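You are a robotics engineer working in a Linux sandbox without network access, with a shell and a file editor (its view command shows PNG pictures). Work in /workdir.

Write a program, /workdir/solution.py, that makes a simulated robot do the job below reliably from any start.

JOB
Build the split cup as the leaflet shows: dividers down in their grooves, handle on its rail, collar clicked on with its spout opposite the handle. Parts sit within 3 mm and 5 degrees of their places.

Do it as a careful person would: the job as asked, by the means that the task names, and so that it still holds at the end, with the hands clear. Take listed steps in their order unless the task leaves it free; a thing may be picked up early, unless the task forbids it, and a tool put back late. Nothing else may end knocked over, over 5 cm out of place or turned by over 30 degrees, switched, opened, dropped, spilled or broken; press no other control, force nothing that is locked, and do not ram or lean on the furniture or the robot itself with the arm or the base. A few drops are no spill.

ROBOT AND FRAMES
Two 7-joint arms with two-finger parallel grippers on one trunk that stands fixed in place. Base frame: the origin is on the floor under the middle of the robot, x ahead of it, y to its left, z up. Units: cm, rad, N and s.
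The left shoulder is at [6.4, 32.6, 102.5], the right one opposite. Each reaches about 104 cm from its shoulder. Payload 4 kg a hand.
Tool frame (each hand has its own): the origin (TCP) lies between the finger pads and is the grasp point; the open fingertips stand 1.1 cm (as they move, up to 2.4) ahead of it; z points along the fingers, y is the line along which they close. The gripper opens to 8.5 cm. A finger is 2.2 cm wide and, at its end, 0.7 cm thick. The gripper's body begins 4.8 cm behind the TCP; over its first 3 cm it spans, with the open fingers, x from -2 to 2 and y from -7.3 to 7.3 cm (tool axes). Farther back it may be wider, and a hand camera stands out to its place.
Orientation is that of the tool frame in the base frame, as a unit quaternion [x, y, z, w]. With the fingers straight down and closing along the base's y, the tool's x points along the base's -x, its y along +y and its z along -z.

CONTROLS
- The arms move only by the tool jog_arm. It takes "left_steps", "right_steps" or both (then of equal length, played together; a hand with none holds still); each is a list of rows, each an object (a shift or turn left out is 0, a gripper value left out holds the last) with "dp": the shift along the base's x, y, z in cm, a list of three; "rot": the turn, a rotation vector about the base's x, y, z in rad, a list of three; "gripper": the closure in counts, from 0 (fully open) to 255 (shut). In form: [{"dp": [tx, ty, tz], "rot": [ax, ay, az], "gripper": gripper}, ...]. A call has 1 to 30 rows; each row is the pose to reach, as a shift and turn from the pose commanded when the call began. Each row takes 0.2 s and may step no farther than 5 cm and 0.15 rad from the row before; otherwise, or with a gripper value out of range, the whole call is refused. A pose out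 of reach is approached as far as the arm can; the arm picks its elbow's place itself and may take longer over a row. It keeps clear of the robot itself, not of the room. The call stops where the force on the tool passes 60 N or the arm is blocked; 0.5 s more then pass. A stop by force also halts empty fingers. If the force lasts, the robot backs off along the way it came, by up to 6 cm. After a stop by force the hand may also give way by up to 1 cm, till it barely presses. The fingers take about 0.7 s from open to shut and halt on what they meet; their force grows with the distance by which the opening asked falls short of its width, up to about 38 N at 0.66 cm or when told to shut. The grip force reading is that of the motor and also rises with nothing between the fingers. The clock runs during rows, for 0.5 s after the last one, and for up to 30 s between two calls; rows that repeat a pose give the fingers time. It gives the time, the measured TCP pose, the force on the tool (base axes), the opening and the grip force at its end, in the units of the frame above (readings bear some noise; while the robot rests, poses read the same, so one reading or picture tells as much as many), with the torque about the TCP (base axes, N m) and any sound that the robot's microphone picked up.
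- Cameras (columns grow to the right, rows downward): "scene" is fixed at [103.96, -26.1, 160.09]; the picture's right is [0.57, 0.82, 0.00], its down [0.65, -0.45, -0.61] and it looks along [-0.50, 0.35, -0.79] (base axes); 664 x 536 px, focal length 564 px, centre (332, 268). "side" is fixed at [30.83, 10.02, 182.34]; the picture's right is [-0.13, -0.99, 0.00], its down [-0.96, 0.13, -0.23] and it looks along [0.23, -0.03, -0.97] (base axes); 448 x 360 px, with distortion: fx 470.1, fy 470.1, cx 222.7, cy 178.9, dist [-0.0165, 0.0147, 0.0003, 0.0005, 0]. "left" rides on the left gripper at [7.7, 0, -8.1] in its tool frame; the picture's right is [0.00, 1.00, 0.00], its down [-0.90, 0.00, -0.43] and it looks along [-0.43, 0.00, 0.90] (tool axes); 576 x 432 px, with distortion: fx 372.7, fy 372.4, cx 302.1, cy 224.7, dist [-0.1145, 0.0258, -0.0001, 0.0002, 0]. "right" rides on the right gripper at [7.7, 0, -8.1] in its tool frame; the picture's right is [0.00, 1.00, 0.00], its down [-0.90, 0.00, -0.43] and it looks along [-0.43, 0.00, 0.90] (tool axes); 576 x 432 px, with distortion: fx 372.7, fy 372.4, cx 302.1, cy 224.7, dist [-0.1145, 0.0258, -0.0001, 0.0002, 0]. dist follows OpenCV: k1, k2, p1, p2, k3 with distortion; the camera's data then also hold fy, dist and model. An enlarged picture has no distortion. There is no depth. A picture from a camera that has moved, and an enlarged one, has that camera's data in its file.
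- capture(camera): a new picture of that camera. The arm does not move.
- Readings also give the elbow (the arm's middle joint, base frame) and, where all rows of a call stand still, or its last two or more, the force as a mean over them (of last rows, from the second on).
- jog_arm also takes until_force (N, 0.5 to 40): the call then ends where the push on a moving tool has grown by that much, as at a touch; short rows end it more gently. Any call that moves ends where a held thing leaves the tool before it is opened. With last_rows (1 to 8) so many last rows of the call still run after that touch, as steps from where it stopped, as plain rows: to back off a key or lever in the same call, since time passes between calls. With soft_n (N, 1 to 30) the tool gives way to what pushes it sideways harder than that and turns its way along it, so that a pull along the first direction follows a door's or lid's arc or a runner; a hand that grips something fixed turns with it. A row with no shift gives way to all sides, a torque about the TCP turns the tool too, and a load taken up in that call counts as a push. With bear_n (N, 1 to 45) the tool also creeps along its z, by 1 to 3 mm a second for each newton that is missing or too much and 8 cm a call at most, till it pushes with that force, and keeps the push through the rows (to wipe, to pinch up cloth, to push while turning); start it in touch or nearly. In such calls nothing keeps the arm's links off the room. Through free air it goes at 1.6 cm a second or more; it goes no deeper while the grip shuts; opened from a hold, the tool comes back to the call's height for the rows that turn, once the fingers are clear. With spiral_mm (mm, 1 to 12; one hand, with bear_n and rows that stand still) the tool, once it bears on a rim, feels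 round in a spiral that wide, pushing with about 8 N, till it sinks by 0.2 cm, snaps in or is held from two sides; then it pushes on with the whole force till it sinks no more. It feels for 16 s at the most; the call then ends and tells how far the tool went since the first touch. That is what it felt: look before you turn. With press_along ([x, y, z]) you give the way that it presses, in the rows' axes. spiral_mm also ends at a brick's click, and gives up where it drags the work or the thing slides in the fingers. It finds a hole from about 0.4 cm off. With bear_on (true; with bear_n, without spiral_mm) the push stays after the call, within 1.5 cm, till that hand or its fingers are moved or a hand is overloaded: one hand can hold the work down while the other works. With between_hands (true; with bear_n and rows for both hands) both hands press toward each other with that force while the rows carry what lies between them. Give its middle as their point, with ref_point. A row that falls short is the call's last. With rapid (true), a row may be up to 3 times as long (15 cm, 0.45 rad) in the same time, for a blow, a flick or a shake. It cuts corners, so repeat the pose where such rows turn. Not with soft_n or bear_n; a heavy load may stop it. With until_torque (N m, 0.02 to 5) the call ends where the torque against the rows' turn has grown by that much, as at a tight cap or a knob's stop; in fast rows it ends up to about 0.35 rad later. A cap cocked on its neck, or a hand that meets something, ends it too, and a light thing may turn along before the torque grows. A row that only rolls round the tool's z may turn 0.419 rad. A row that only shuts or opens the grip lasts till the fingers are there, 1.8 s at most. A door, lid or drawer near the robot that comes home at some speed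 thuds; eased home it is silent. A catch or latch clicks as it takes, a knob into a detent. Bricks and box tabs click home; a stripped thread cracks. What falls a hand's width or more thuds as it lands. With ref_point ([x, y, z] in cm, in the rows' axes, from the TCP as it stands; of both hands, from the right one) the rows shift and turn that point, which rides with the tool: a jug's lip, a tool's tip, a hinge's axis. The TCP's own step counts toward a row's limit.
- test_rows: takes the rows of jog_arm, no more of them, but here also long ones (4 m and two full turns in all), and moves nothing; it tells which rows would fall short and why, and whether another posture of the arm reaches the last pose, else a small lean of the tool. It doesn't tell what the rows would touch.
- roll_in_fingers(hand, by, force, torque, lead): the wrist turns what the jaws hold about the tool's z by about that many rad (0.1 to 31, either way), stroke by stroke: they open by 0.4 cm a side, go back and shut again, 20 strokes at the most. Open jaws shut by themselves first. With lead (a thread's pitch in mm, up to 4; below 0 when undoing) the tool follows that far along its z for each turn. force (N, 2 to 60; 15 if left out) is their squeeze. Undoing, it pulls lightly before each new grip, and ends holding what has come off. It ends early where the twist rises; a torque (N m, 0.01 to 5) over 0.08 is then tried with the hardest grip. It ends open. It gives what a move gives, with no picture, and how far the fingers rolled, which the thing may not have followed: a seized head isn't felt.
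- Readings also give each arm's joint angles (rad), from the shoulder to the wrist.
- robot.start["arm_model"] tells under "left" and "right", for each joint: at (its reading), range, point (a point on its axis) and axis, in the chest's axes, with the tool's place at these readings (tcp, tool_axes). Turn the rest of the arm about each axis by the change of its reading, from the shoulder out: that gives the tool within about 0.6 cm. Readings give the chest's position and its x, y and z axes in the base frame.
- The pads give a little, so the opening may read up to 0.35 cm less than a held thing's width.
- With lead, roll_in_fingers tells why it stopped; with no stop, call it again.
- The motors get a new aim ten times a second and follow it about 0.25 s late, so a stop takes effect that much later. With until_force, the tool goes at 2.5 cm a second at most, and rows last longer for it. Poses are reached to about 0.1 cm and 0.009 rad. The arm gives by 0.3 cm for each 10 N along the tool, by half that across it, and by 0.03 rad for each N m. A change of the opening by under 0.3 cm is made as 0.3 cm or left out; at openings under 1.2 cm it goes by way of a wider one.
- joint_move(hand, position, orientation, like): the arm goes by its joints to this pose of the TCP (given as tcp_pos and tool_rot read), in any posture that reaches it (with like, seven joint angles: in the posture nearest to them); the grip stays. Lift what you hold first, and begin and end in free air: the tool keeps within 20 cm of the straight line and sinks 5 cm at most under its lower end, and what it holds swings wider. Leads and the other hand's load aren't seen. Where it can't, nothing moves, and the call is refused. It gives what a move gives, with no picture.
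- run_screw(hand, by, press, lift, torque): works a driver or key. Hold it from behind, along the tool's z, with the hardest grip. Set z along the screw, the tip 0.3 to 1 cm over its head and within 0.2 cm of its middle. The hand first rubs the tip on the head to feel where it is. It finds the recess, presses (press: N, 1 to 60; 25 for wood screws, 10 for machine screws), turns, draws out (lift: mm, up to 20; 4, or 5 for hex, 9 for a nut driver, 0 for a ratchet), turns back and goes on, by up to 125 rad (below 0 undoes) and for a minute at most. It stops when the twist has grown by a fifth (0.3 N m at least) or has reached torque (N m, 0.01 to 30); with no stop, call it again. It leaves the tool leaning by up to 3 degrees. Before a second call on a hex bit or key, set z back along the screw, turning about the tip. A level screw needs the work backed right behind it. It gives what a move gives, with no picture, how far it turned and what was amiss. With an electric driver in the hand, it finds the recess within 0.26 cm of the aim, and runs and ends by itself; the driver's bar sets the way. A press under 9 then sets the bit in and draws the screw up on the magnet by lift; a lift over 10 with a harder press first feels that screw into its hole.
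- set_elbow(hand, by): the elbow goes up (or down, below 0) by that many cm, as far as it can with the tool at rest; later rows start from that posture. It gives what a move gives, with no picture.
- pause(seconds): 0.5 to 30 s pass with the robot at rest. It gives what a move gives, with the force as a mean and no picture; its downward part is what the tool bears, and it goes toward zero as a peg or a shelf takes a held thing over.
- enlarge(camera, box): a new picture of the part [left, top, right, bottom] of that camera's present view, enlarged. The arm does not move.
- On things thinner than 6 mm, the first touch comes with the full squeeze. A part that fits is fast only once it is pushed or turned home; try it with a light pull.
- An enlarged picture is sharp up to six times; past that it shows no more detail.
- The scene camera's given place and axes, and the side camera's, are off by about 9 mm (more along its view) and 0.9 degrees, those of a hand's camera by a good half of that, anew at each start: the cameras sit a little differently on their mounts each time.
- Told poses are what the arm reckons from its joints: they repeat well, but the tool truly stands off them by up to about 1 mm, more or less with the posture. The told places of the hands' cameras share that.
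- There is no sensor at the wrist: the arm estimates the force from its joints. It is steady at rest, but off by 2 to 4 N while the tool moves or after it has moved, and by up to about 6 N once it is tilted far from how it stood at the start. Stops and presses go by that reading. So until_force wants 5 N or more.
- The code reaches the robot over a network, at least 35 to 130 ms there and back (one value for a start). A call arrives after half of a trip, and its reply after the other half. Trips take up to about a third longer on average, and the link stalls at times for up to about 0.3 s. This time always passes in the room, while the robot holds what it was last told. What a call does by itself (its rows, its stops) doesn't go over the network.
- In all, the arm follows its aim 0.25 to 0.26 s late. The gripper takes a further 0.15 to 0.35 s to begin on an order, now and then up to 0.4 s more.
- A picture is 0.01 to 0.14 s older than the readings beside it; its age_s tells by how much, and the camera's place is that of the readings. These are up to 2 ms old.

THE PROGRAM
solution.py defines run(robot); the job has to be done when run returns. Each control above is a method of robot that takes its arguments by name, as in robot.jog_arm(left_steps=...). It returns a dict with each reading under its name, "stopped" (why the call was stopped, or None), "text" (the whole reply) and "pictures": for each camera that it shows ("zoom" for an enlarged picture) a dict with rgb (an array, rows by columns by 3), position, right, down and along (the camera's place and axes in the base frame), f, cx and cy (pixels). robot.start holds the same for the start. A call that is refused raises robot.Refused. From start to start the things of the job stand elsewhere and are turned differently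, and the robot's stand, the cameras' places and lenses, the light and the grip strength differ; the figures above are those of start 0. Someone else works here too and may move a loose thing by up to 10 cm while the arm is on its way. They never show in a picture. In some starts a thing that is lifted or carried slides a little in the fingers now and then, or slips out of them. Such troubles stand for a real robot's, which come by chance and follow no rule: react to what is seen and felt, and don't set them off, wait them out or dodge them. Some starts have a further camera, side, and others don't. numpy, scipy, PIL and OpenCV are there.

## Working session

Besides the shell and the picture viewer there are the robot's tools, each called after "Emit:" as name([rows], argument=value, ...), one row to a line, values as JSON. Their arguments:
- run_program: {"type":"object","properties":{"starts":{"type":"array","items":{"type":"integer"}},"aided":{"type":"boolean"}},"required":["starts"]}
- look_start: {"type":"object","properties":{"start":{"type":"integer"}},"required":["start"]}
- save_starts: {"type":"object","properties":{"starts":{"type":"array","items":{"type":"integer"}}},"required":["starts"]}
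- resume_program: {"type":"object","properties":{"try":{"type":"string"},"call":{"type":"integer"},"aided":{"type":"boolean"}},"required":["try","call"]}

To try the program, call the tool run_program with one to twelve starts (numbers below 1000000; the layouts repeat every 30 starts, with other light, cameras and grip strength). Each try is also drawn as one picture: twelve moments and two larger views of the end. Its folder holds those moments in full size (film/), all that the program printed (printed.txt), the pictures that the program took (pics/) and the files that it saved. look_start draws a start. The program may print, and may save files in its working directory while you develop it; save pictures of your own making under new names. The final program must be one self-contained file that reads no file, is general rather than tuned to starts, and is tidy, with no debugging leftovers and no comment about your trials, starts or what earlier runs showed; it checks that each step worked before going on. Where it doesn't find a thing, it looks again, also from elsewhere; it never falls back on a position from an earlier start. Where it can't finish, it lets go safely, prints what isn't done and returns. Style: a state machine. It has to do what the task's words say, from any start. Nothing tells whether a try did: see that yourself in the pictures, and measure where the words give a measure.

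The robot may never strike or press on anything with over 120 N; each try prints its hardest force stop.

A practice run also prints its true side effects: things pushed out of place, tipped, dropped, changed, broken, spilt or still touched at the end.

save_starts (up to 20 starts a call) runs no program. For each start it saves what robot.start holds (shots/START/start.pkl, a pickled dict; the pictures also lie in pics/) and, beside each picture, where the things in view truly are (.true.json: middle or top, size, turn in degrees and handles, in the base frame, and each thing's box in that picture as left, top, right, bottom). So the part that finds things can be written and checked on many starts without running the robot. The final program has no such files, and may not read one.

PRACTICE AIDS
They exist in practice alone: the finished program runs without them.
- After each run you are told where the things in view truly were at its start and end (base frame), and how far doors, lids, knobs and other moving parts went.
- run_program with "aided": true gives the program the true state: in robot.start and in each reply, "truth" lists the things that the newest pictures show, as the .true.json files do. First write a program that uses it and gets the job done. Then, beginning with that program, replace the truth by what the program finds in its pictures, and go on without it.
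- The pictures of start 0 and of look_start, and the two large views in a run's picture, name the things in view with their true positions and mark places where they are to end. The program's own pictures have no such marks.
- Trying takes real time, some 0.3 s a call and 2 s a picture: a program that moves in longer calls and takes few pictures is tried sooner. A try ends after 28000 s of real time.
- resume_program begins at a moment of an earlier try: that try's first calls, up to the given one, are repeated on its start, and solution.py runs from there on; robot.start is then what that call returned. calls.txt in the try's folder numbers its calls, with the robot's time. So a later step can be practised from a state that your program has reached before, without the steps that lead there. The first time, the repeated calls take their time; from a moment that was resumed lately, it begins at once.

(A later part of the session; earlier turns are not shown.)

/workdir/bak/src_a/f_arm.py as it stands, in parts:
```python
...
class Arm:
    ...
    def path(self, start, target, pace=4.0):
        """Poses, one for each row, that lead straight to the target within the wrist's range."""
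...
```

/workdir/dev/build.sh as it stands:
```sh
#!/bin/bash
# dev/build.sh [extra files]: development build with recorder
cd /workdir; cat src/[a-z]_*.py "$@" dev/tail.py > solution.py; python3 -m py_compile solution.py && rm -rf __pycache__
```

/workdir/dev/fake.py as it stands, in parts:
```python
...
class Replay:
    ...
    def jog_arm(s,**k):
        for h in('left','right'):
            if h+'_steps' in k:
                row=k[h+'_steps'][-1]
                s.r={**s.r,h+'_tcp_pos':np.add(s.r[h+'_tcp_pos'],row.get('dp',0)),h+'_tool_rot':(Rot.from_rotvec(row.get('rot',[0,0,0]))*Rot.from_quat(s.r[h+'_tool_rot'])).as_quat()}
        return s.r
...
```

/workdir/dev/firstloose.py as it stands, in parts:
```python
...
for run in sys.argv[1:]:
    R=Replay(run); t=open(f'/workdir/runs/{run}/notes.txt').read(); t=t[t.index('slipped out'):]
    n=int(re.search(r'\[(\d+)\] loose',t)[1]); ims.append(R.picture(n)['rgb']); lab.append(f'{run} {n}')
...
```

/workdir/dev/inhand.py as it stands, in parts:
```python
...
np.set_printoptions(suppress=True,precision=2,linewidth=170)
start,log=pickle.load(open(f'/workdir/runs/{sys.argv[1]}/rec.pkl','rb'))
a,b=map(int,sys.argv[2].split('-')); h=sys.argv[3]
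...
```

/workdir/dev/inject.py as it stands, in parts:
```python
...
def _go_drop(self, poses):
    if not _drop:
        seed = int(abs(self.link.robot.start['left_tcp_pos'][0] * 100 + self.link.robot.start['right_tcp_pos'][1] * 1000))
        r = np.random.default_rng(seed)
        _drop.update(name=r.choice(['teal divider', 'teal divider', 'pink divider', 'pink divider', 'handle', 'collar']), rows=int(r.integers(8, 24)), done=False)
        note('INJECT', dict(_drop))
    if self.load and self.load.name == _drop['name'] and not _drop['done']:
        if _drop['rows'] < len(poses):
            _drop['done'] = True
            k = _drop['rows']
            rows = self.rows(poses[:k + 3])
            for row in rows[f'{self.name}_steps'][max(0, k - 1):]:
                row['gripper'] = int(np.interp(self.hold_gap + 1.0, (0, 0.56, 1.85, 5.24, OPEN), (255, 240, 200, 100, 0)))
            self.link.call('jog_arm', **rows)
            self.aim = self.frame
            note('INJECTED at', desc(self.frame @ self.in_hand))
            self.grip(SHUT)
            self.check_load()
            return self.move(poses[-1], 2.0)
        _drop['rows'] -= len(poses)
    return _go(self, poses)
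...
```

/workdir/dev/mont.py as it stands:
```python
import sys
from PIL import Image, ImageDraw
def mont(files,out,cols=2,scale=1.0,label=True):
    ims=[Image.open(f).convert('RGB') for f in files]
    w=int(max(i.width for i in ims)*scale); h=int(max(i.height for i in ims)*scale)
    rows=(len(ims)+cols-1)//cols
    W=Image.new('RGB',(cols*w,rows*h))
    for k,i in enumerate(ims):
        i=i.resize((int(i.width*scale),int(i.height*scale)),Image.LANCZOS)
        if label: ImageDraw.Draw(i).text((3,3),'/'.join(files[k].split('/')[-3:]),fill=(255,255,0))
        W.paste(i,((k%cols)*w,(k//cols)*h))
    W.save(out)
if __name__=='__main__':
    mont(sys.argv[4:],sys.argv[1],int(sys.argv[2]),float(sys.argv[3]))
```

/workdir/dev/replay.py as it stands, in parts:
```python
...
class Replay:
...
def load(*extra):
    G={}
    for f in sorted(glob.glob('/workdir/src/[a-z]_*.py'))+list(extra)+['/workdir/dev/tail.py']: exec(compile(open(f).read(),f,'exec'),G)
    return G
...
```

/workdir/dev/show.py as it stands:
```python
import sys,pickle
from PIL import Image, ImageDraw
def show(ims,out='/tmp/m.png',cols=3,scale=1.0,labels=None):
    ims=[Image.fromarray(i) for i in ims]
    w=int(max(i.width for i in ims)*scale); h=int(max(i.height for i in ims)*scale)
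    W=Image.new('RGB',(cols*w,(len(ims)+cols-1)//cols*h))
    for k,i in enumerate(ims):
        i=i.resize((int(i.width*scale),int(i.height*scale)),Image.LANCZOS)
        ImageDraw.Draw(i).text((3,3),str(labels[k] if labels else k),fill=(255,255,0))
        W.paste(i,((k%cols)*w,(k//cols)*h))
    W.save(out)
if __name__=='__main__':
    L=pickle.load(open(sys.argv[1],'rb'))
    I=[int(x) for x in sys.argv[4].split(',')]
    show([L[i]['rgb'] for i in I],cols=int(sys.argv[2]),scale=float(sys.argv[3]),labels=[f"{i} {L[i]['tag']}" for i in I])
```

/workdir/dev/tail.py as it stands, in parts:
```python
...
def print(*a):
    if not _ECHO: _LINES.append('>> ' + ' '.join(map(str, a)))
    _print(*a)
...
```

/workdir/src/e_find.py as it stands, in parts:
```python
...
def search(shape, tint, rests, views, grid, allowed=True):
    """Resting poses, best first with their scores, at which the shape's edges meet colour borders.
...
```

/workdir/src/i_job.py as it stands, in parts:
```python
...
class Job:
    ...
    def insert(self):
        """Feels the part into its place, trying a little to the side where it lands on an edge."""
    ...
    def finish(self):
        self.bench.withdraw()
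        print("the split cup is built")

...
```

View /tmp/m.png

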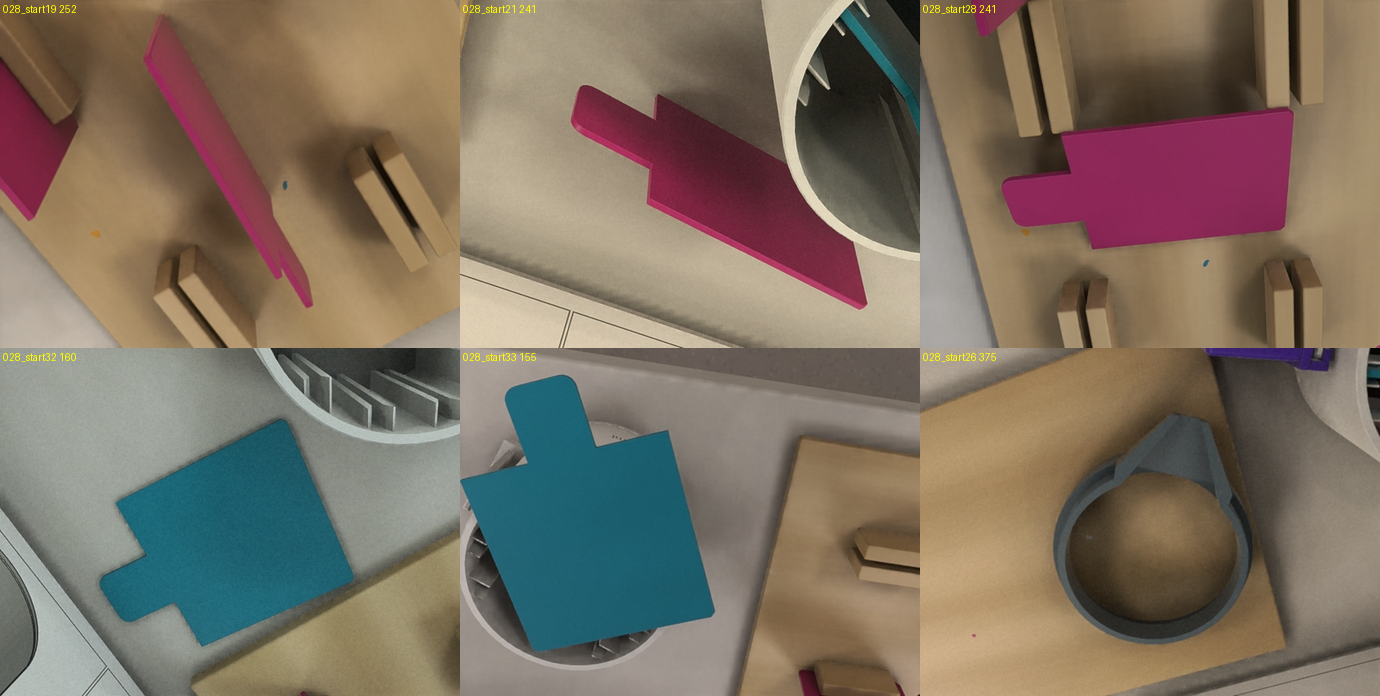

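```bash
cd /workdir && awk '/\[398\] cup/{f=1} f' runs/028_start26/notes.txt | grep "held\|loose\|check\|setback\|before" | cut -c1-260 | sed 's/to seat.*<off/<off/' | head; echo; awk '/INJECTED/{f=1} f' runs/028_start16/notes.txt | grep -v "view \|rim\|table\|mount\|^\[[0-9]*\] $\|coarse [hc]\|STATE \(survey\|choose\|measure\|carry\|recover\)" | cut -c1-200 | head -42; echo; grep -h "loose" runs/02[5-8]_*/notes.txt | python3 -c "
import sys,re,collections
D=collections.defaultdict(list)
for l in sys.stdin:
    m=re.search(r'loose (.*?) \[(.*?)\] \[.*<off \[(.*?)\] (\S+)',l)
    if not m: continue
    a=max(float(x) for x in re.findall(r'[\d.]+',m[2])); d=sum(float(x)**2 for x in m[3].split())**.5
    ok=d<0.4 and (m[1]!='collar' or abs(float(m[4]))<8)
    D[m[1].split()[-1],ok].append(a)
for k,v in sorted(D.items()): v.sort(); print(k,len(v),v[:8] if k[1] else v[-8:])
"
```

```text
[398] held 0.37 moved t [-0.04 -0.01  0.03] r [-0.98  0.61 -0.35] <off [ 1.3   0.71 -0.17] -104.7 true tilt 2> [(0.37), (0.34), (0.28), (0.29), (0.32), (0.35), (0.3), (0.26), (0.23), (0.27), (0.26), (0.31), (
>> setback in align: the collar is not seen in the fingers
[447] check collar 0.35 t [-0.    0.04  0.12] r [-0. -0. -0.] <off [-4.46 13.44  6.47] -81.4 true tilt 0>
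[453] loose collar [(0.7), (0.68)] [ 67.67 -13.72  76.83] yaw 50.7 tilt 0.2 <off [ 1.38  0.13 -0.05] -98.3 true tilt 0>
[458] before grasp 0.68 t [0.05 0.02 0.02] r [0.06 0.06 0.  ] <off [ 1.39  0.18 -0.03] -98.3 true tilt 0>
[474] held 0.64 moved t [ 0.09 -0.05  0.1 ] r [ 0.14 -1.18 -0.77] <off [1.31 0.58 0.04] -98.9 true tilt 1> [(0.5), (0.64), (0.25), (0.28), (0.63), (0.3), (0.35), (0.28), (0.28), (0.26), (0.27), (0.26), (0.29), (
[478] held 0.67 moved t [ 0.03 -0.    0.02] r [-0.13 -0.2   6.05] <off [ 1.2   0.69 -0.02] -93.1 true tilt 0> [(0.65), (0.66), (0.25), (0.29), (0.64), (0.67), (0.32), (0.31), (0.26), (0.25), (0.3), (0.24), (0
[481] held 0.67 moved t [-0.01 -0.01  0.01] r [0.08 0.06 1.6 ] <off [1.24 0.59 0.01] -91.6 true tilt 0> [(0.65), (0.67), (0.26), (0.34), (0.67), (0.66), (0.34), (0.28), (0.34), (0.24), (0.28), (0.27), (0.27), (0
[484] held 0.68 moved t [ 0.01  0.   -0.03] r [ 0.04 -0.12  0.8 ] <off [1.34 0.47 0.04] -90.5 true tilt 0> [(0.68), (0.67), (0.28), (0.33), (0.67), (0.67), (0.33), (0.3), (0.25), (0.23), (0.32), (0.22), (0.29), 
[489] STATE check collar t 696.1

[193] INJECTED at [60.31 19.56 80.44] yaw 84.8 tilt 0.2
>> setback in align: the pink divider has slipped out of the fingers
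[223] coarse pink divider 0.71 [65.11 18.5  76.63] yaw -100.0 tilt 0.0 <off [ 0.21 -0.2  -0.27] -5.0 true tilt 2>
[223] coarse pink divider 0.63 [58.61 24.21 76.71] yaw 80.0 tilt 50.0 <off [ 0.41  0.3  -0.98] 6.0 true tilt 39>
[233] check pink divider 0.0 t [0. 0. 0.] r [0. 0. 0.] <off [ -6.51 -19.84  -0.45] -18.5 true tilt 2>
[233] coarse pink divider 0.71 [65.11 18.5  76.63] yaw -100.0 tilt 0.0 <off [ 0.21 -0.2  -0.27] -5.0 true tilt 2>
[233] coarse pink divider 0.63 [58.61 24.21 76.71] yaw 80.0 tilt 50.0 <off [ 0.41  0.3  -0.98] 6.0 true tilt 39>
[233] STATE locate pink divider t 303.0
[243] loose pink divider [(0.99), (0.99)] [59.03 24.12 76.87] yaw 73.9 tilt 39.3 <off [ 0.07  0.02 -0.13] -0.1 true tilt 39>
[243] STATE pick pink divider t 322.4
[243] plan right 1.96 grasp t [-0.    1.82  3.5 ] r [ 69.28  69.28 -69.28] goal [56.11 21.   79.93] yaw 180.0 tilt 45.0
[251] before grasp 0.95 t [-0.04  0.08  0.11] r [0.25 0.06 0.12] <off [ 0.09 -0.03 -0.01] 0.0 true tilt 39>
[254] pinch False t [-0.   -0.06  1.15] r [ 0.07 -0.21 -0.04] 7.11 [-1.5  0.1 -1.4]
[255] gripped 6.19 33.4 [-1.3  0.3 -1.1] t [-0.05 -0.06  1.14] r [-0.05 -0.3   0.01]
[256] lifted 6.19 [-0.4  0.2  0.5]
[256] STATE hand_over pink divider t 343.9
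[257] route [[11.6, 23.6, 7.9], [7.2, 25.0, 7.9], [7.2, 25.0, 6.9], [7.1, 23.0, 6.9]]
[262] held 1.0 moved t [-0.01  0.13  0.03] r [ 0.14 -0.79 -0.81] to seat False <off [-0.09  0.14  0.07] -0.3 true tilt 45> [(1.0), (1.0), (0.45)]
[262] STATE pick pink divider t 356.2
[262] plan left 0.42 grasp t [ 0.   0.  10.7] r [180.   0.   0.] goal [58.39 -1.14 76.45] yaw -113.5 tilt 0.0
[267] before grasp 0.97 t [-0.01  0.13 -0.01] r [ 0.47 -0.1  -0.66] <off [-0.16  0.08  0.12] -0.9 true tilt 45>
[270] gripped 0.25 27.9 [ 1.   1.5 -0.3] t [ 0.06 -0.01 -0.08] r [-0.29 -0.03 -0.37]
[272] lifted 0.25 [ 0.4  1.1 -0.9]
[272] STATE align pink divider t 376.1
[279] route [[7.1, 28.4, 11.7], [2.9, 28.4, 11.7], [-2.1, 7.1, 11.7], [-2.1, 7.1, 11.7], [-2.1, 7.1, 25.2], [9.3, -1.1, 25.2], [9.3, -1.1, 22.2]]
[291] cup 0.86 t [-0.11  0.02 -0.11] r [ 0.   -0.   -0.03] <off [-0.06 -0.03 -0.03] -0.5 true tilt 0>
[291] held 1.0 moved t [-0.13 -0.   -1.99] r [ 0.04 -0.25 -0.35] to seat t [-0.14 -0.09  9.24] r [-0.05 -0.19  0.14] <off [ 0.04  0.03 -0.14] -0.4 true tilt 0> [(0.65), (0.79), (0.79), (0.79), (1.0)]
[295] cup 0.85 t [ 0.04 -0.   -0.1 ] r [-0.   -0.    0.01] <off [-0.08 -0.06 -0.02] -0.5 true tilt 0>
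[295] held 1.0 moved t [ 0.07 -0.01  0.04] r [-0.04 -0.05 -0.13] to seat t [ 0.03 -0.06  8.65] r [-0.09 -0.24  0.09] <off [-0.02 -0.07 -0.11] -0.4 true tilt 0> [(1.0), (1.0), (0.8)]
[296] STATE insert pink divider t 431.1
[298] lower 6.8 (0, 0) False t [-0.03 -0.1   6.84] r [-0.12 -0.08 -0.  ] [-0.1  0.5 -0.9] [-0.16  0.1   0.  ]
[299] lower -0.3 (0, 0) False t [-0.01  0.06  0.01] r [ 0.13 -0.11 -0.  ] [-1.  -0.7  3. ] [0.22 0.07 0.03]
[301] STATE check pink divider t 441.7
[303] cup 0.8 t [-0.05 -0.1  -0.06] r [ 0.   -0.    0.28] <off [ 0.06 -0.08  0.02] -0.2 true tilt 0>
[303] check pink divider 0.99 t [-0.    0.05 -0.02] r [ 0. -0. -0.] <off [ 0.02  0.01 -0.06] -0.2 true tilt 0>
[306] STATE locate pink divider t 446.2
[312] loose pink divider [(0.76), (0.76), (0.7), (0.76), (0.26), (0.76), (0.27), (0.45), (0.34), (0.35), (0.1), (0.11), (0.33), (0.31), (0.33), (0.27), (0.29), (0.21), (0.85), (0.85)] [64.75 18.7  76.
[312] STATE pick pink divider t 450.5
[312] plan left 0.42 grasp t [-0.   0.  10.7] r [  0. 180.   0.] goal [53.59  1.07 76.37] yaw -113.2 tilt 0.0
[316] before grasp 0.97 t [-0.01  0.08 -0.05] r [0.15 0.03 0.23] <off [-0.01 -0.01 -0.18] 0.1 true tilt 2>
[319] gripped 0.25 28.4 [ 0.4 -0.3 -0.6] t [-0.06  0.03 -0.01] r [ 0.03 -0.02 -0.26]
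[320] lifted 0.25 [-0.2 -0.2 -2.5]

('collar', False) 7 [0.41, 0.42, 0.43, 0.44, 0.46, 0.69, 0.7]
('collar', True) 32 [0.45, 0.86, 0.87, 0.88, 0.88, 0.89, 0.89, 0.9]
('divider', False) 78 [0.61, 0.62, 0.63, 0.64, 0.64, 0.64, 0.64, 0.7]
('divider', True) 173 [0.77, 0.82, 0.83, 0.83, 0.83, 0.83, 0.83, 0.83]
('handle', False) 63 [0.52, 0.52, 0.53, 0.53, 0.53, 0.53, 0.54, 0.54]
('handle', True) 31 [0.85, 0.92, 0.95, 0.95, 0.95, 0.95, 0.96, 0.96]
```

```bash
cd /workdir && awk '/\[320\] lifted/{f=1} f' runs/028_start16/notes.txt | grep -v "view \|rim\|table\|mount\|^\[[0-9]*\] $\|coarse [hc]\|STATE\|check" | cut -c1-210 | head -34; python3 - <<'EOF'
import sys,re; sys.path.insert(0,'/workdir/dev')
from replay import *
R=Replay('028_start16')
last=None
for i,(n,k,r) in enumerate(R.log,1):
    if isinstance(r,dict) and r.get('truth') and i>315:
        c=[t for t in r['truth'] if 'split cup' in t['name'] and 'leaf' not in t['name']]
        if c and (last is None or np.linalg.norm(np.subtract(c[0]['centre'],last))>0.6):
            last=c[0]['centre']; print(i,n,list(k)[:1],last,c[0].get('yaw'),r.get('left_tcp_pos'),r.get('right_tcp_pos'))
EOF
```

```text
[320] lifted 0.25 [-0.2 -0.2 -2.5]
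[321] route [[16.0, 18.7, 15.2], [5.6, 9.0, 15.2], [5.6, 9.0, 15.2], [5.6, 9.0, 22.1], [4.5, 1.1, 22.1]]
[334] cup 0.13 t [-0.3  -0.2   0.11] r [ 0.   -0.    0.49] <off [-13.9   -1.62   0.19] 54.3 true tilt 0>
>> setback in align: the cup has been moved
[339]    ! jog_arm ['heard: thud', 'stopped in row 3 (left hand): the held thing left the tool; the commanded pose is now the measured one']
>> setback in recover: the pink divider has slipped out of the fingers
[368] coarse pink divider 0.45 [ 51.05 -10.62  76.68] yaw -120.0 tilt 25.0 <off [2.21 1.1  4.48] 86.0 true tilt 90>
[382] coarse pink divider 0.45 [ 51.05 -10.62  76.68] yaw -120.0 tilt 25.0 <off [2.21 1.1  4.48] 86.0 true tilt 90>
[393] loose pink divider [(1.0), (1.0)] [49.24 -5.96 76.98] yaw -26.3 tilt 89.8 <off [-0.02 -0.11 -0.01] -0.3 true tilt 90>
[393] plan right 1.66 grasp t [-0.    1.82  3.5 ] r [ 69.28  69.28 -69.28] goal [54.11 -4.   79.93] yaw 155.0 tilt 45.0
[398] before grasp 1.0 t [-0.06  0.02  0.01] r [ 0.1  -0.04 -0.15] <off [-0.08 -0.09  0.  ] -0.4 true tilt 90>
[401] pinch True t [-0.02  0.04  0.32] r [-0.2  -0.11  0.12] 7.11 [-0.1  0.4  2.7]
[402] gripped 6.24 32.1 [-1.5  2.2  6.5] t [0.05 0.09 0.02] r [-0.09  0.37  0.02]
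[403]    ! jog_arm ['stopped in row 3 (right hand): the held thing left the tool; the commanded pose is now the measured one']
>> setback in pick: the right arm did not get to [48. -9. 82.]
>> setback in recover: the pink divider has slipped out of the fingers
[430] coarse pink divider 0.5 [51.05 -9.62 76.68] yaw -120.0 tilt 25.0 <off [2.51 1.9  4.48] 88.0 true tilt 90>
[442] coarse pink divider 0.5 [51.05 -9.62 76.68] yaw -120.0 tilt 25.0 <off [2.51 1.9  4.48] 88.0 true tilt 90>
[452] loose pink divider [(1.0), (1.0)] [48.99 -5.85 76.98] yaw -28.0 tilt 89.9 <off [-0.1  -0.13 -0.01] -0.0 true tilt 90>
[452] plan right 1.67 grasp t [-0.    1.82  3.5 ] r [ 69.28  69.28 -69.28] goal [54.11 -5.   79.93] yaw 155.0 tilt 45.0
[456] before grasp 1.0 t [-0.07  0.02  0.01] r [0.18 0.07 0.03] <off [-0.16 -0.11 -0.  ] 0.1 true tilt 90>
[459] pinch True t [-0.01 -0.02  0.33] r [-0.14  0.07 -0.11] 7.17 [-1.5  0.   2.6]
[460] gripped 6.19 34.0 [-1.6  1.2  6.3] t [ 0.04  0.06 -0.  ] r [-0.14  0.07 -0.05]
[461] lifted 6.19 [-0.1  1.2  1.3]
[462] route [[-1.8, -8.9, 6.3], [5.4, -3.9, 7.6]]
[463]    ! jog_arm ['stopped in row 10 (right hand): the held thing left the tool; the commanded pose is now the measured one']
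>> setback in hand_over: the right arm did not get to [55. -4. 84.]
>> setback in recover: the pink divider has slipped out of the fingers
[492] coarse pink divider 0.61 [53.67 -5.12 80.01] yaw -80.0 tilt 108.0 <off [ 0.31 -0.1  -1.03] 3.0 true tilt 90>
[506] coarse pink divider 0.61 [53.67 -5.12 80.01] yaw -80.0 tilt 108.0 <off [ 0.31 -0.1  -1.03] 3.0 true tilt 90>
[515] loose pink divider [(1.0), (1.0)] [53.64 -5.46 79.4 ] yaw -83.3 tilt 90.0 <off [-0.02 -0.17 -0.  ] -0.3 true tilt 90>
[515] plan right 1.42 grasp t [-0.    1.82  3.5 ] r [ 69.28  69.28 -69.28] goal [53.71 -2.   79.93] yaw 155.0 tilt 45.0
[519] before grasp 1.0 t [-0.09  0.02  0.09] r [-0.04 -0.06  0.1 ] <off [-0.13 -0.09  0.03] -0.4 true tilt 90>
[522] pinch False t [ 0.02 -0.03  1.22] r [-0.06 -0.1  -0.01] 7.11 [0.1 0.7 2.5]
316 enlarge ['camera'] [55.7, -0.4, 80.2] -113.0 None None
323 jog_arm ['left_steps'] [69.6, 1.5, 80.2] -167.0 [54.69, 9.1, 91.16] [36.04, -45.96, 108.1]
795 jog_arm ['right_steps'] [70.2, 1.1, 80.2] -166.0 [60.62, 14.36, 99.16] [65.88, 1.55, 86.69]
```

```bash
cd /workdir && python3 - <<'EOF'
import sys,re; sys.path.insert(0,'/workdir/dev')
from replay import *
from show import show
R=Replay('028_start16')
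for i in list(range(319,329))+[337,338,339]:
    n,k,r=R.log[i-1]
    if isinstance(r,dict) and 't' in r:
        T={t['name'][:12]+str(j):(t['centre'],t.get('yaw')) for j,t in enumerate(r.get('truth') or []) if 'split cup' in t['name'] and 'leaf' not in t['name'] or 'pink' in t['name']}
        print(i,n,r['t'],r['left_tcp_pos'],r['left_finger_gap'],r['left_wrist_force'],r['stopped'],r.get('heard'),list(T.values()))
    else: print(i,n)
EOF
ls runs/028_start16/film; grep -n "moved\|someone\|Someone" runs/028_start16/printed.txt runs/028_start16/calls.txt | head -3
```

```text
319 jog_arm 460.4 [65.1, 18.74, 87.42] 0.25 [0.4, -0.3, -0.6] None None [([55.7, -0.4, 80.2], -113.0), ([58.4, -1.0, 81.7], 67.0), ([64.9, 18.7, 82.2], -95.0)]
320 jog_arm 462.2 [65.1, 18.71, 91.27] 0.25 [-0.2, -0.2, -2.5] None None [([55.7, -0.4, 80.2], -113.0), ([58.4, -1.0, 81.7], 67.0), ([64.8, 18.7, 83.9], -94.0)]
321 test_rows
322 jog_arm 470.0 [54.73, 9.01, 91.28] 0.28 [1.3, 1.1, -0.9] None None [([55.7, -0.4, 80.2], -113.0), ([58.4, -1.0, 81.7], 67.0), ([55.5, 9.0, 84.0], -95.0)]
323 jog_arm 474.6 [54.69, 9.1, 91.16] 0.25 [-1.6, 0.1, -3.4] None None [([69.6, 1.5, 80.2], -167.0), ([70.8, -0.9, 81.7], 13.0), ([54.1, 9.3, 83.8], 52.0)]
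324 jog_arm 475.6 [54.53, 9.02, 91.24] 0.39 [-4.1, -0.4, -0.8] None None [([69.6, 1.5, 80.2], -167.0), ([70.8, -0.9, 81.7], 13.0), ([53.6, 9.3, 84.0], 62.0)]
325 jog_arm 476.4 [54.67, 8.94, 91.29] 0.45 [-5.7, 1.7, -0.3] None None [([69.6, 1.5, 80.2], -167.0), ([70.8, -0.9, 81.7], 13.0), ([53.6, 9.3, 84.0], 62.0)]
326 jog_arm 477.8 [54.88, 9.05, 98.23] 0.25 [-0.4, 1.3, -2.4] None None [([69.6, 1.5, 80.2], -167.0), ([70.8, -0.9, 81.7], 13.0), ([54.3, 9.2, 90.9], 68.0)]
327 jog_arm 478.6 [54.79, 8.95, 98.15] 0.25 [-0.4, 0.1, -1.5] None None [([69.6, 1.5, 80.2], -167.0), ([70.8, -0.9, 81.7], 13.0), ([54.2, 9.1, 90.8], 67.0)]
328 jog_arm 480.0 [53.65, 0.96, 98.15] 0.25 [-1.2, -0.1, -1.9] None None [([69.6, 1.5, 80.2], -167.0), ([70.8, -0.9, 81.7], 13.0), ([53.1, 1.1, 90.8], 67.0)]
337 jog_arm 489.3 [53.61, 1.04, 98.15] 0.25 [-1.0, 0.8, -1.7] None None [([69.6, 1.5, 80.2], -167.0), ([70.8, -0.9, 81.7], 13.0), ([53.2, 1.1, 90.8], 67.0)]
338 jog_arm 490.8 [53.61, 1.04, 98.15] 0.25 [-0.6, 0.7, -1.6] None None [([69.6, 1.5, 80.2], -167.0), ([70.8, -0.9, 81.7], 13.0), ([53.2, 1.1, 90.7], 67.0)]
339 jog_arm 492.1 [53.67, 1.09, 101.92] 0.0 [-0.6, -0.3, -2.5] stopped in row 3 (left hand): the held thing left the tool; the commanded pose is now the measured one thud [([69.6, 1.5, 80.2], -167.0), ([70.8, -0.9, 81.7], 13.0), ([47.0, -10.3, 77.5], 153.0)]
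00_0s.png
01_36s.png
02_82s.png
03_142s.png
04_206s.png
05_291s.png
06_406s.png
07_562s.png
08_739s.png
09_910s.png
10_1070s.png
11_1206s.png
runs/028_start16/printed.txt:2:setback in align: the cup has been moved
```

```bash
cd /workdir && python3 - <<'EOF'
import sys,re; sys.path.insert(0,'/workdir/dev')
from replay import *
R=Replay('028_start16')
rows=R.log[322][1]['left_steps']; print(len(rows),rows[0],rows[-1])
print([ (i,R.log[i-1][2]['left_joint angles'],R.log[i-1][2]['left_elbow'],R.log[i-1][2]['left_tool_rot']) for i in (322,323,324,325)])
open('solution.py','w').write(f'''
def run(robot):
    def tell(r):
        print(r['t'], r['left_tcp_pos'], r['left_finger_gap'], r['left_wrist_force'], r['left_joint angles'], [(t['centre'], t.get('yaw'), t.get('tilt')) for t in r.get('truth') or [] if t['name'] == 'white split cup' or 'pink' in t['name']])
    for k in range(7):
        tell(robot.jog_arm(left_steps=[{{'rot': [v * (j + 1) for v in {rows[0]['rot']}]}} for j in range(3)]))
        robot.capture(camera='scene')
''')
EOF
```

```text
20 {'dp': [0.0, 0.0, 0.0], 'rot': [0.005326287114111729, -0.0021180023740224206, 0.12815135753634788]} {'dp': [0.0, 0.0, 0.0], 'rot': [0.05972373946901122, -0.016607439996477024, 2.5646562196059985]}
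[(322, [0.22, 0.737, -0.429, 1.285, 0.281, 1.222, 0.993], [33.51, 27.52, 133.79], [-0.679, 0.734, 0.016, -0.015]), (323, [0.578, 0.667, 0.218, 1.356, -0.148, 1.138, -1.253], [28.18, 19.18, 135.5], [0.898, 0.44, -0.002, -0.001]), (324, [0.609, 0.663, 0.276, 1.368, -0.192, 1.134, -1.457], [27.7, 18.6, 135.5], [0.84, 0.543, -0.002, 0.003]), (325, [0.611, 0.674, 0.281, 1.347, -0.194, 1.155, -1.473], [27.9, 18.31, 135.31], [0.836, 0.549, -0.003, -0.002])]
```

Emit:
resume_program(try="028_start16", call=322, aided=true)

```text
start 16: the program ran to its end; ended at 479 s after 14 calls; force stops 0; side effects: sc narrow1 is still touched; picture: runs/029_start16/film.png
truly, at the start (base frame, cm): white split cup middle [62.4, 3.2, 80.2], turned -54.0 degrees; narrow pink divider middle [57.3, 31.0, 82.2], turned -95.0 degrees; wide teal divider middle [56.3, 19.4, 82.2], turned -95.0 degrees; wide teal divider middle [65.7, 30.3, 82.2], turned -95.0 degrees; narrow pink divider middle [64.7, 18.7, 82.2], turned -95.0 degrees; purple cup handle middle [66.7, -12.5, 79.4], turned 171.0 degrees; grey spout collar middle [58.9, -33.1, 78.1], turned 63.0 degrees; cup parts board middle [62.2, -20.5, 76.4], turned -90.0 degrees; divider stand middle [60.7, 24.9, 77.6], turned -95.0 degrees
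truly, at the end (base frame, cm): white split cup middle [69.1, -0.2, 80.2], turned -150.0 degrees; narrow pink divider middle [70.9, -2.2, 81.7], turned 30.0 degrees; wide teal divider middle [70.0, -0.7, 81.7], turned 30.0 degrees; wide teal divider middle [69.1, 0.8, 81.7], turned 30.0 degrees; narrow pink divider middle [54.2, 9.3, 83.9], turned 59.0 degrees; purple cup handle middle [70.4, -15.6, 79.4], turned 161.0 degrees; grey spout collar middle [59.1, -34.6, 78.1], turned 53.0 degrees; divider stand middle [52.9, -0.3, 77.8], turned 58.0 degrees; split cup leaflet middle [84.5, 2.1, 89.5], turned -88.0 degrees; cup parts board middle [64.6, -22.8, 76.4], turned -100.0 degrees; teal stir stick middle [97.3, 17.4, 83.1], turned 176.0 degrees; teal paint cup middle [97.1, 15.4, 80.6], turned -90.0 degrees; violet stir stick middle [98.3, 7.4, 83.1], turned 161.0 degrees; violet paint cup middle [97.6, 5.6, 80.6], turned -90.0 degrees; berry stir stick middle [97.3, -1.9, 83.1], turned -171.0 degrees
471.2 [54.69, 9.1, 91.32] 0.28 [-0.7, 0.5, -1.5] [0.267, 0.717, -0.333, 1.292, 0.213, 1.206, 0.66] [([55.7, -0.4, 80.2], -113.0, 0), ([58.4, -1.0, 81.7], 67.0, 0), ([55.2, 9.4, 84.0], -73.0, 7)]
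472.7 [54.7, 9.01, 91.27] 0.25 [0.4, -0.5, -0.4] [0.321, 0.7, -0.236, 1.304, 0.15, 1.187, 0.319] [([55.8, -0.5, 80.2], -113.0, 0), ([58.4, -1.0, 81.7], 67.0, 0), ([54.7, 9.4, 83.9], -51.0, 4)]
474.0 [54.67, 9.01, 91.27] 0.25 [-2.0, 0.6, -1.1] [0.38, 0.691, -0.134, 1.306, 0.089, 1.183, -0.023] [([57.4, -1.7, 80.2], -119.0, 0), ([60.0, -2.5, 81.7], 61.0, 0), ([54.6, 9.6, 83.9], -29.0, 6)]
475.3 [54.64, 9.07, 91.28] 0.25 [-2.1, 0.7, -2.6] [0.435, 0.684, -0.038, 1.309, 0.026, 1.182, -0.36] [([60.5, -2.7, 80.2], -125.0, 0), ([63.0, -3.7, 81.7], 55.0, 0), ([54.3, 9.3, 83.9], -7.0, 3)]
476.6 [54.63, 9.08, 91.25] 0.25 [-1.9, -0.1, -0.9] [0.485, 0.682, 0.058, 1.312, -0.042, 1.18, -0.695] [([65.1, -2.3, 80.2], -133.0, 0), ([67.4, -3.6, 81.7], 47.0, 0), ([54.3, 9.0, 83.9], 15.0, 3)]
477.9 [54.71, 9.06, 91.21] 0.25 [-1.0, 0.8, -2.7] [0.543, 0.688, 0.157, 1.307, -0.101, 1.19, -1.037] [([69.0, -0.3, 80.2], -149.0, 0), ([70.9, -2.3, 81.7], 31.0, 0), ([54.5, 8.9, 83.9], 37.0, 2)]
479.2 [54.72, 9.06, 91.26] 0.28 [-1.0, 0.8, -2.1] [0.597, 0.693, 0.253, 1.307, -0.161, 1.199, -1.368] [([69.1, -0.2, 80.2], -150.0, 0), ([70.9, -2.2, 81.7], 30.0, 0), ([54.2, 9.3, 83.9], 59.0, 6)]
```

```bash
cd /workdir && python3 dev/mont.py /tmp/m.png 3 0.65 $(ls runs/029_start16/pics/*scene.png | tail -7 | sed -n '1p;4p;7p'); for f in runs/028_start*/film.png; do :; done; dev/build.sh
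```

```text
(no output)
```

View /tmp/m.png

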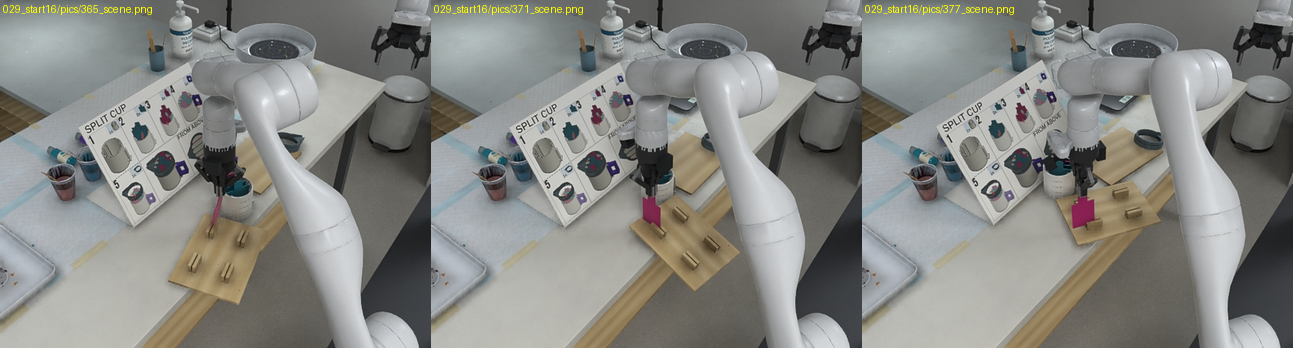

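```bash
cd /workdir && cat > dev/moved.py <<'EOF'
"""python3 dev/moved.py GLOB: calls in which the stand, the board or other things moved."""
import sys,glob,pickle,numpy as np
own=('white split cup','narrow pink divider','wide teal divider','purple cup handle','grey spout collar')
for run in sorted(glob.glob('/workdir/runs/'+sys.argv[1])):
    try: s,log=pickle.load(open(run+'/rec.pkl','rb'))
    except Exception: continue
    last={};out=[]
    for i,r in enumerate([s]+[r for _,_,r in log]):
        if isinstance(r,dict):
            T=r.get('truth') or []
            for t in T:
                n=t['name']
                if n in own or sum(u['name']==n for u in T)>1 or 'centre' not in t: continue
                d=np.linalg.norm(np.subtract(t['centre'],last.setdefault(n,t['centre'])))
                if d>0.35: out.append(f"{n}@{i}:{d:.1f}"); last[n]=t['centre']
    if out: print(run.split('/')[-1],out[:8])
EOF
python3 dev/moved.py '02[5-8]_*'; grep -A3 "INJECTED" runs/028_start25/notes.txt | cut -c1-160;  grep -B3 "INJECTED" runs/028_start28/notes.txt | cut -c1-160
```

```text
025_start51 ['divider stand@148:0.4']
025_start59 ['divider stand@113:0.4', 'divider stand@157:0.4']
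025_start95 ['divider stand@229:0.5']
028_start16 ['divider stand@322:11.1', 'divider stand@323:17.4', 'split cup leaflet@323:1.8', 'cup parts board@323:2.1', 'divider stand@324:0.7', 'split cup leaflet@324:0.5', 'cup parts board@324:1.1', 'divider stand@326:0.6']
028_start25 ['divider stand@254:4.3']
028_start33 ['small riser cup@361:17.0']
[115] INJECTED at [65.24 22.42 80.61] yaw 153.5 tilt 0.2
[116] 
>> setback in align: the teal divider has slipped out of the fingers
[116] STATE recover teal divider t 151.2
[193] STATE carry pink divider t 266.9
[193] STATE align pink divider t 266.9
[194] route [[7.2, 44.4, 15.2], [15.1, 18.5, 15.2], [15.1, 18.5, 15.2], [15.1, 18.5, 22.2], [9.4, 13.0, 22.2]]
[195] INJECTED at [66.52 29.49 80.45] yaw 94.9 tilt 0.5
```

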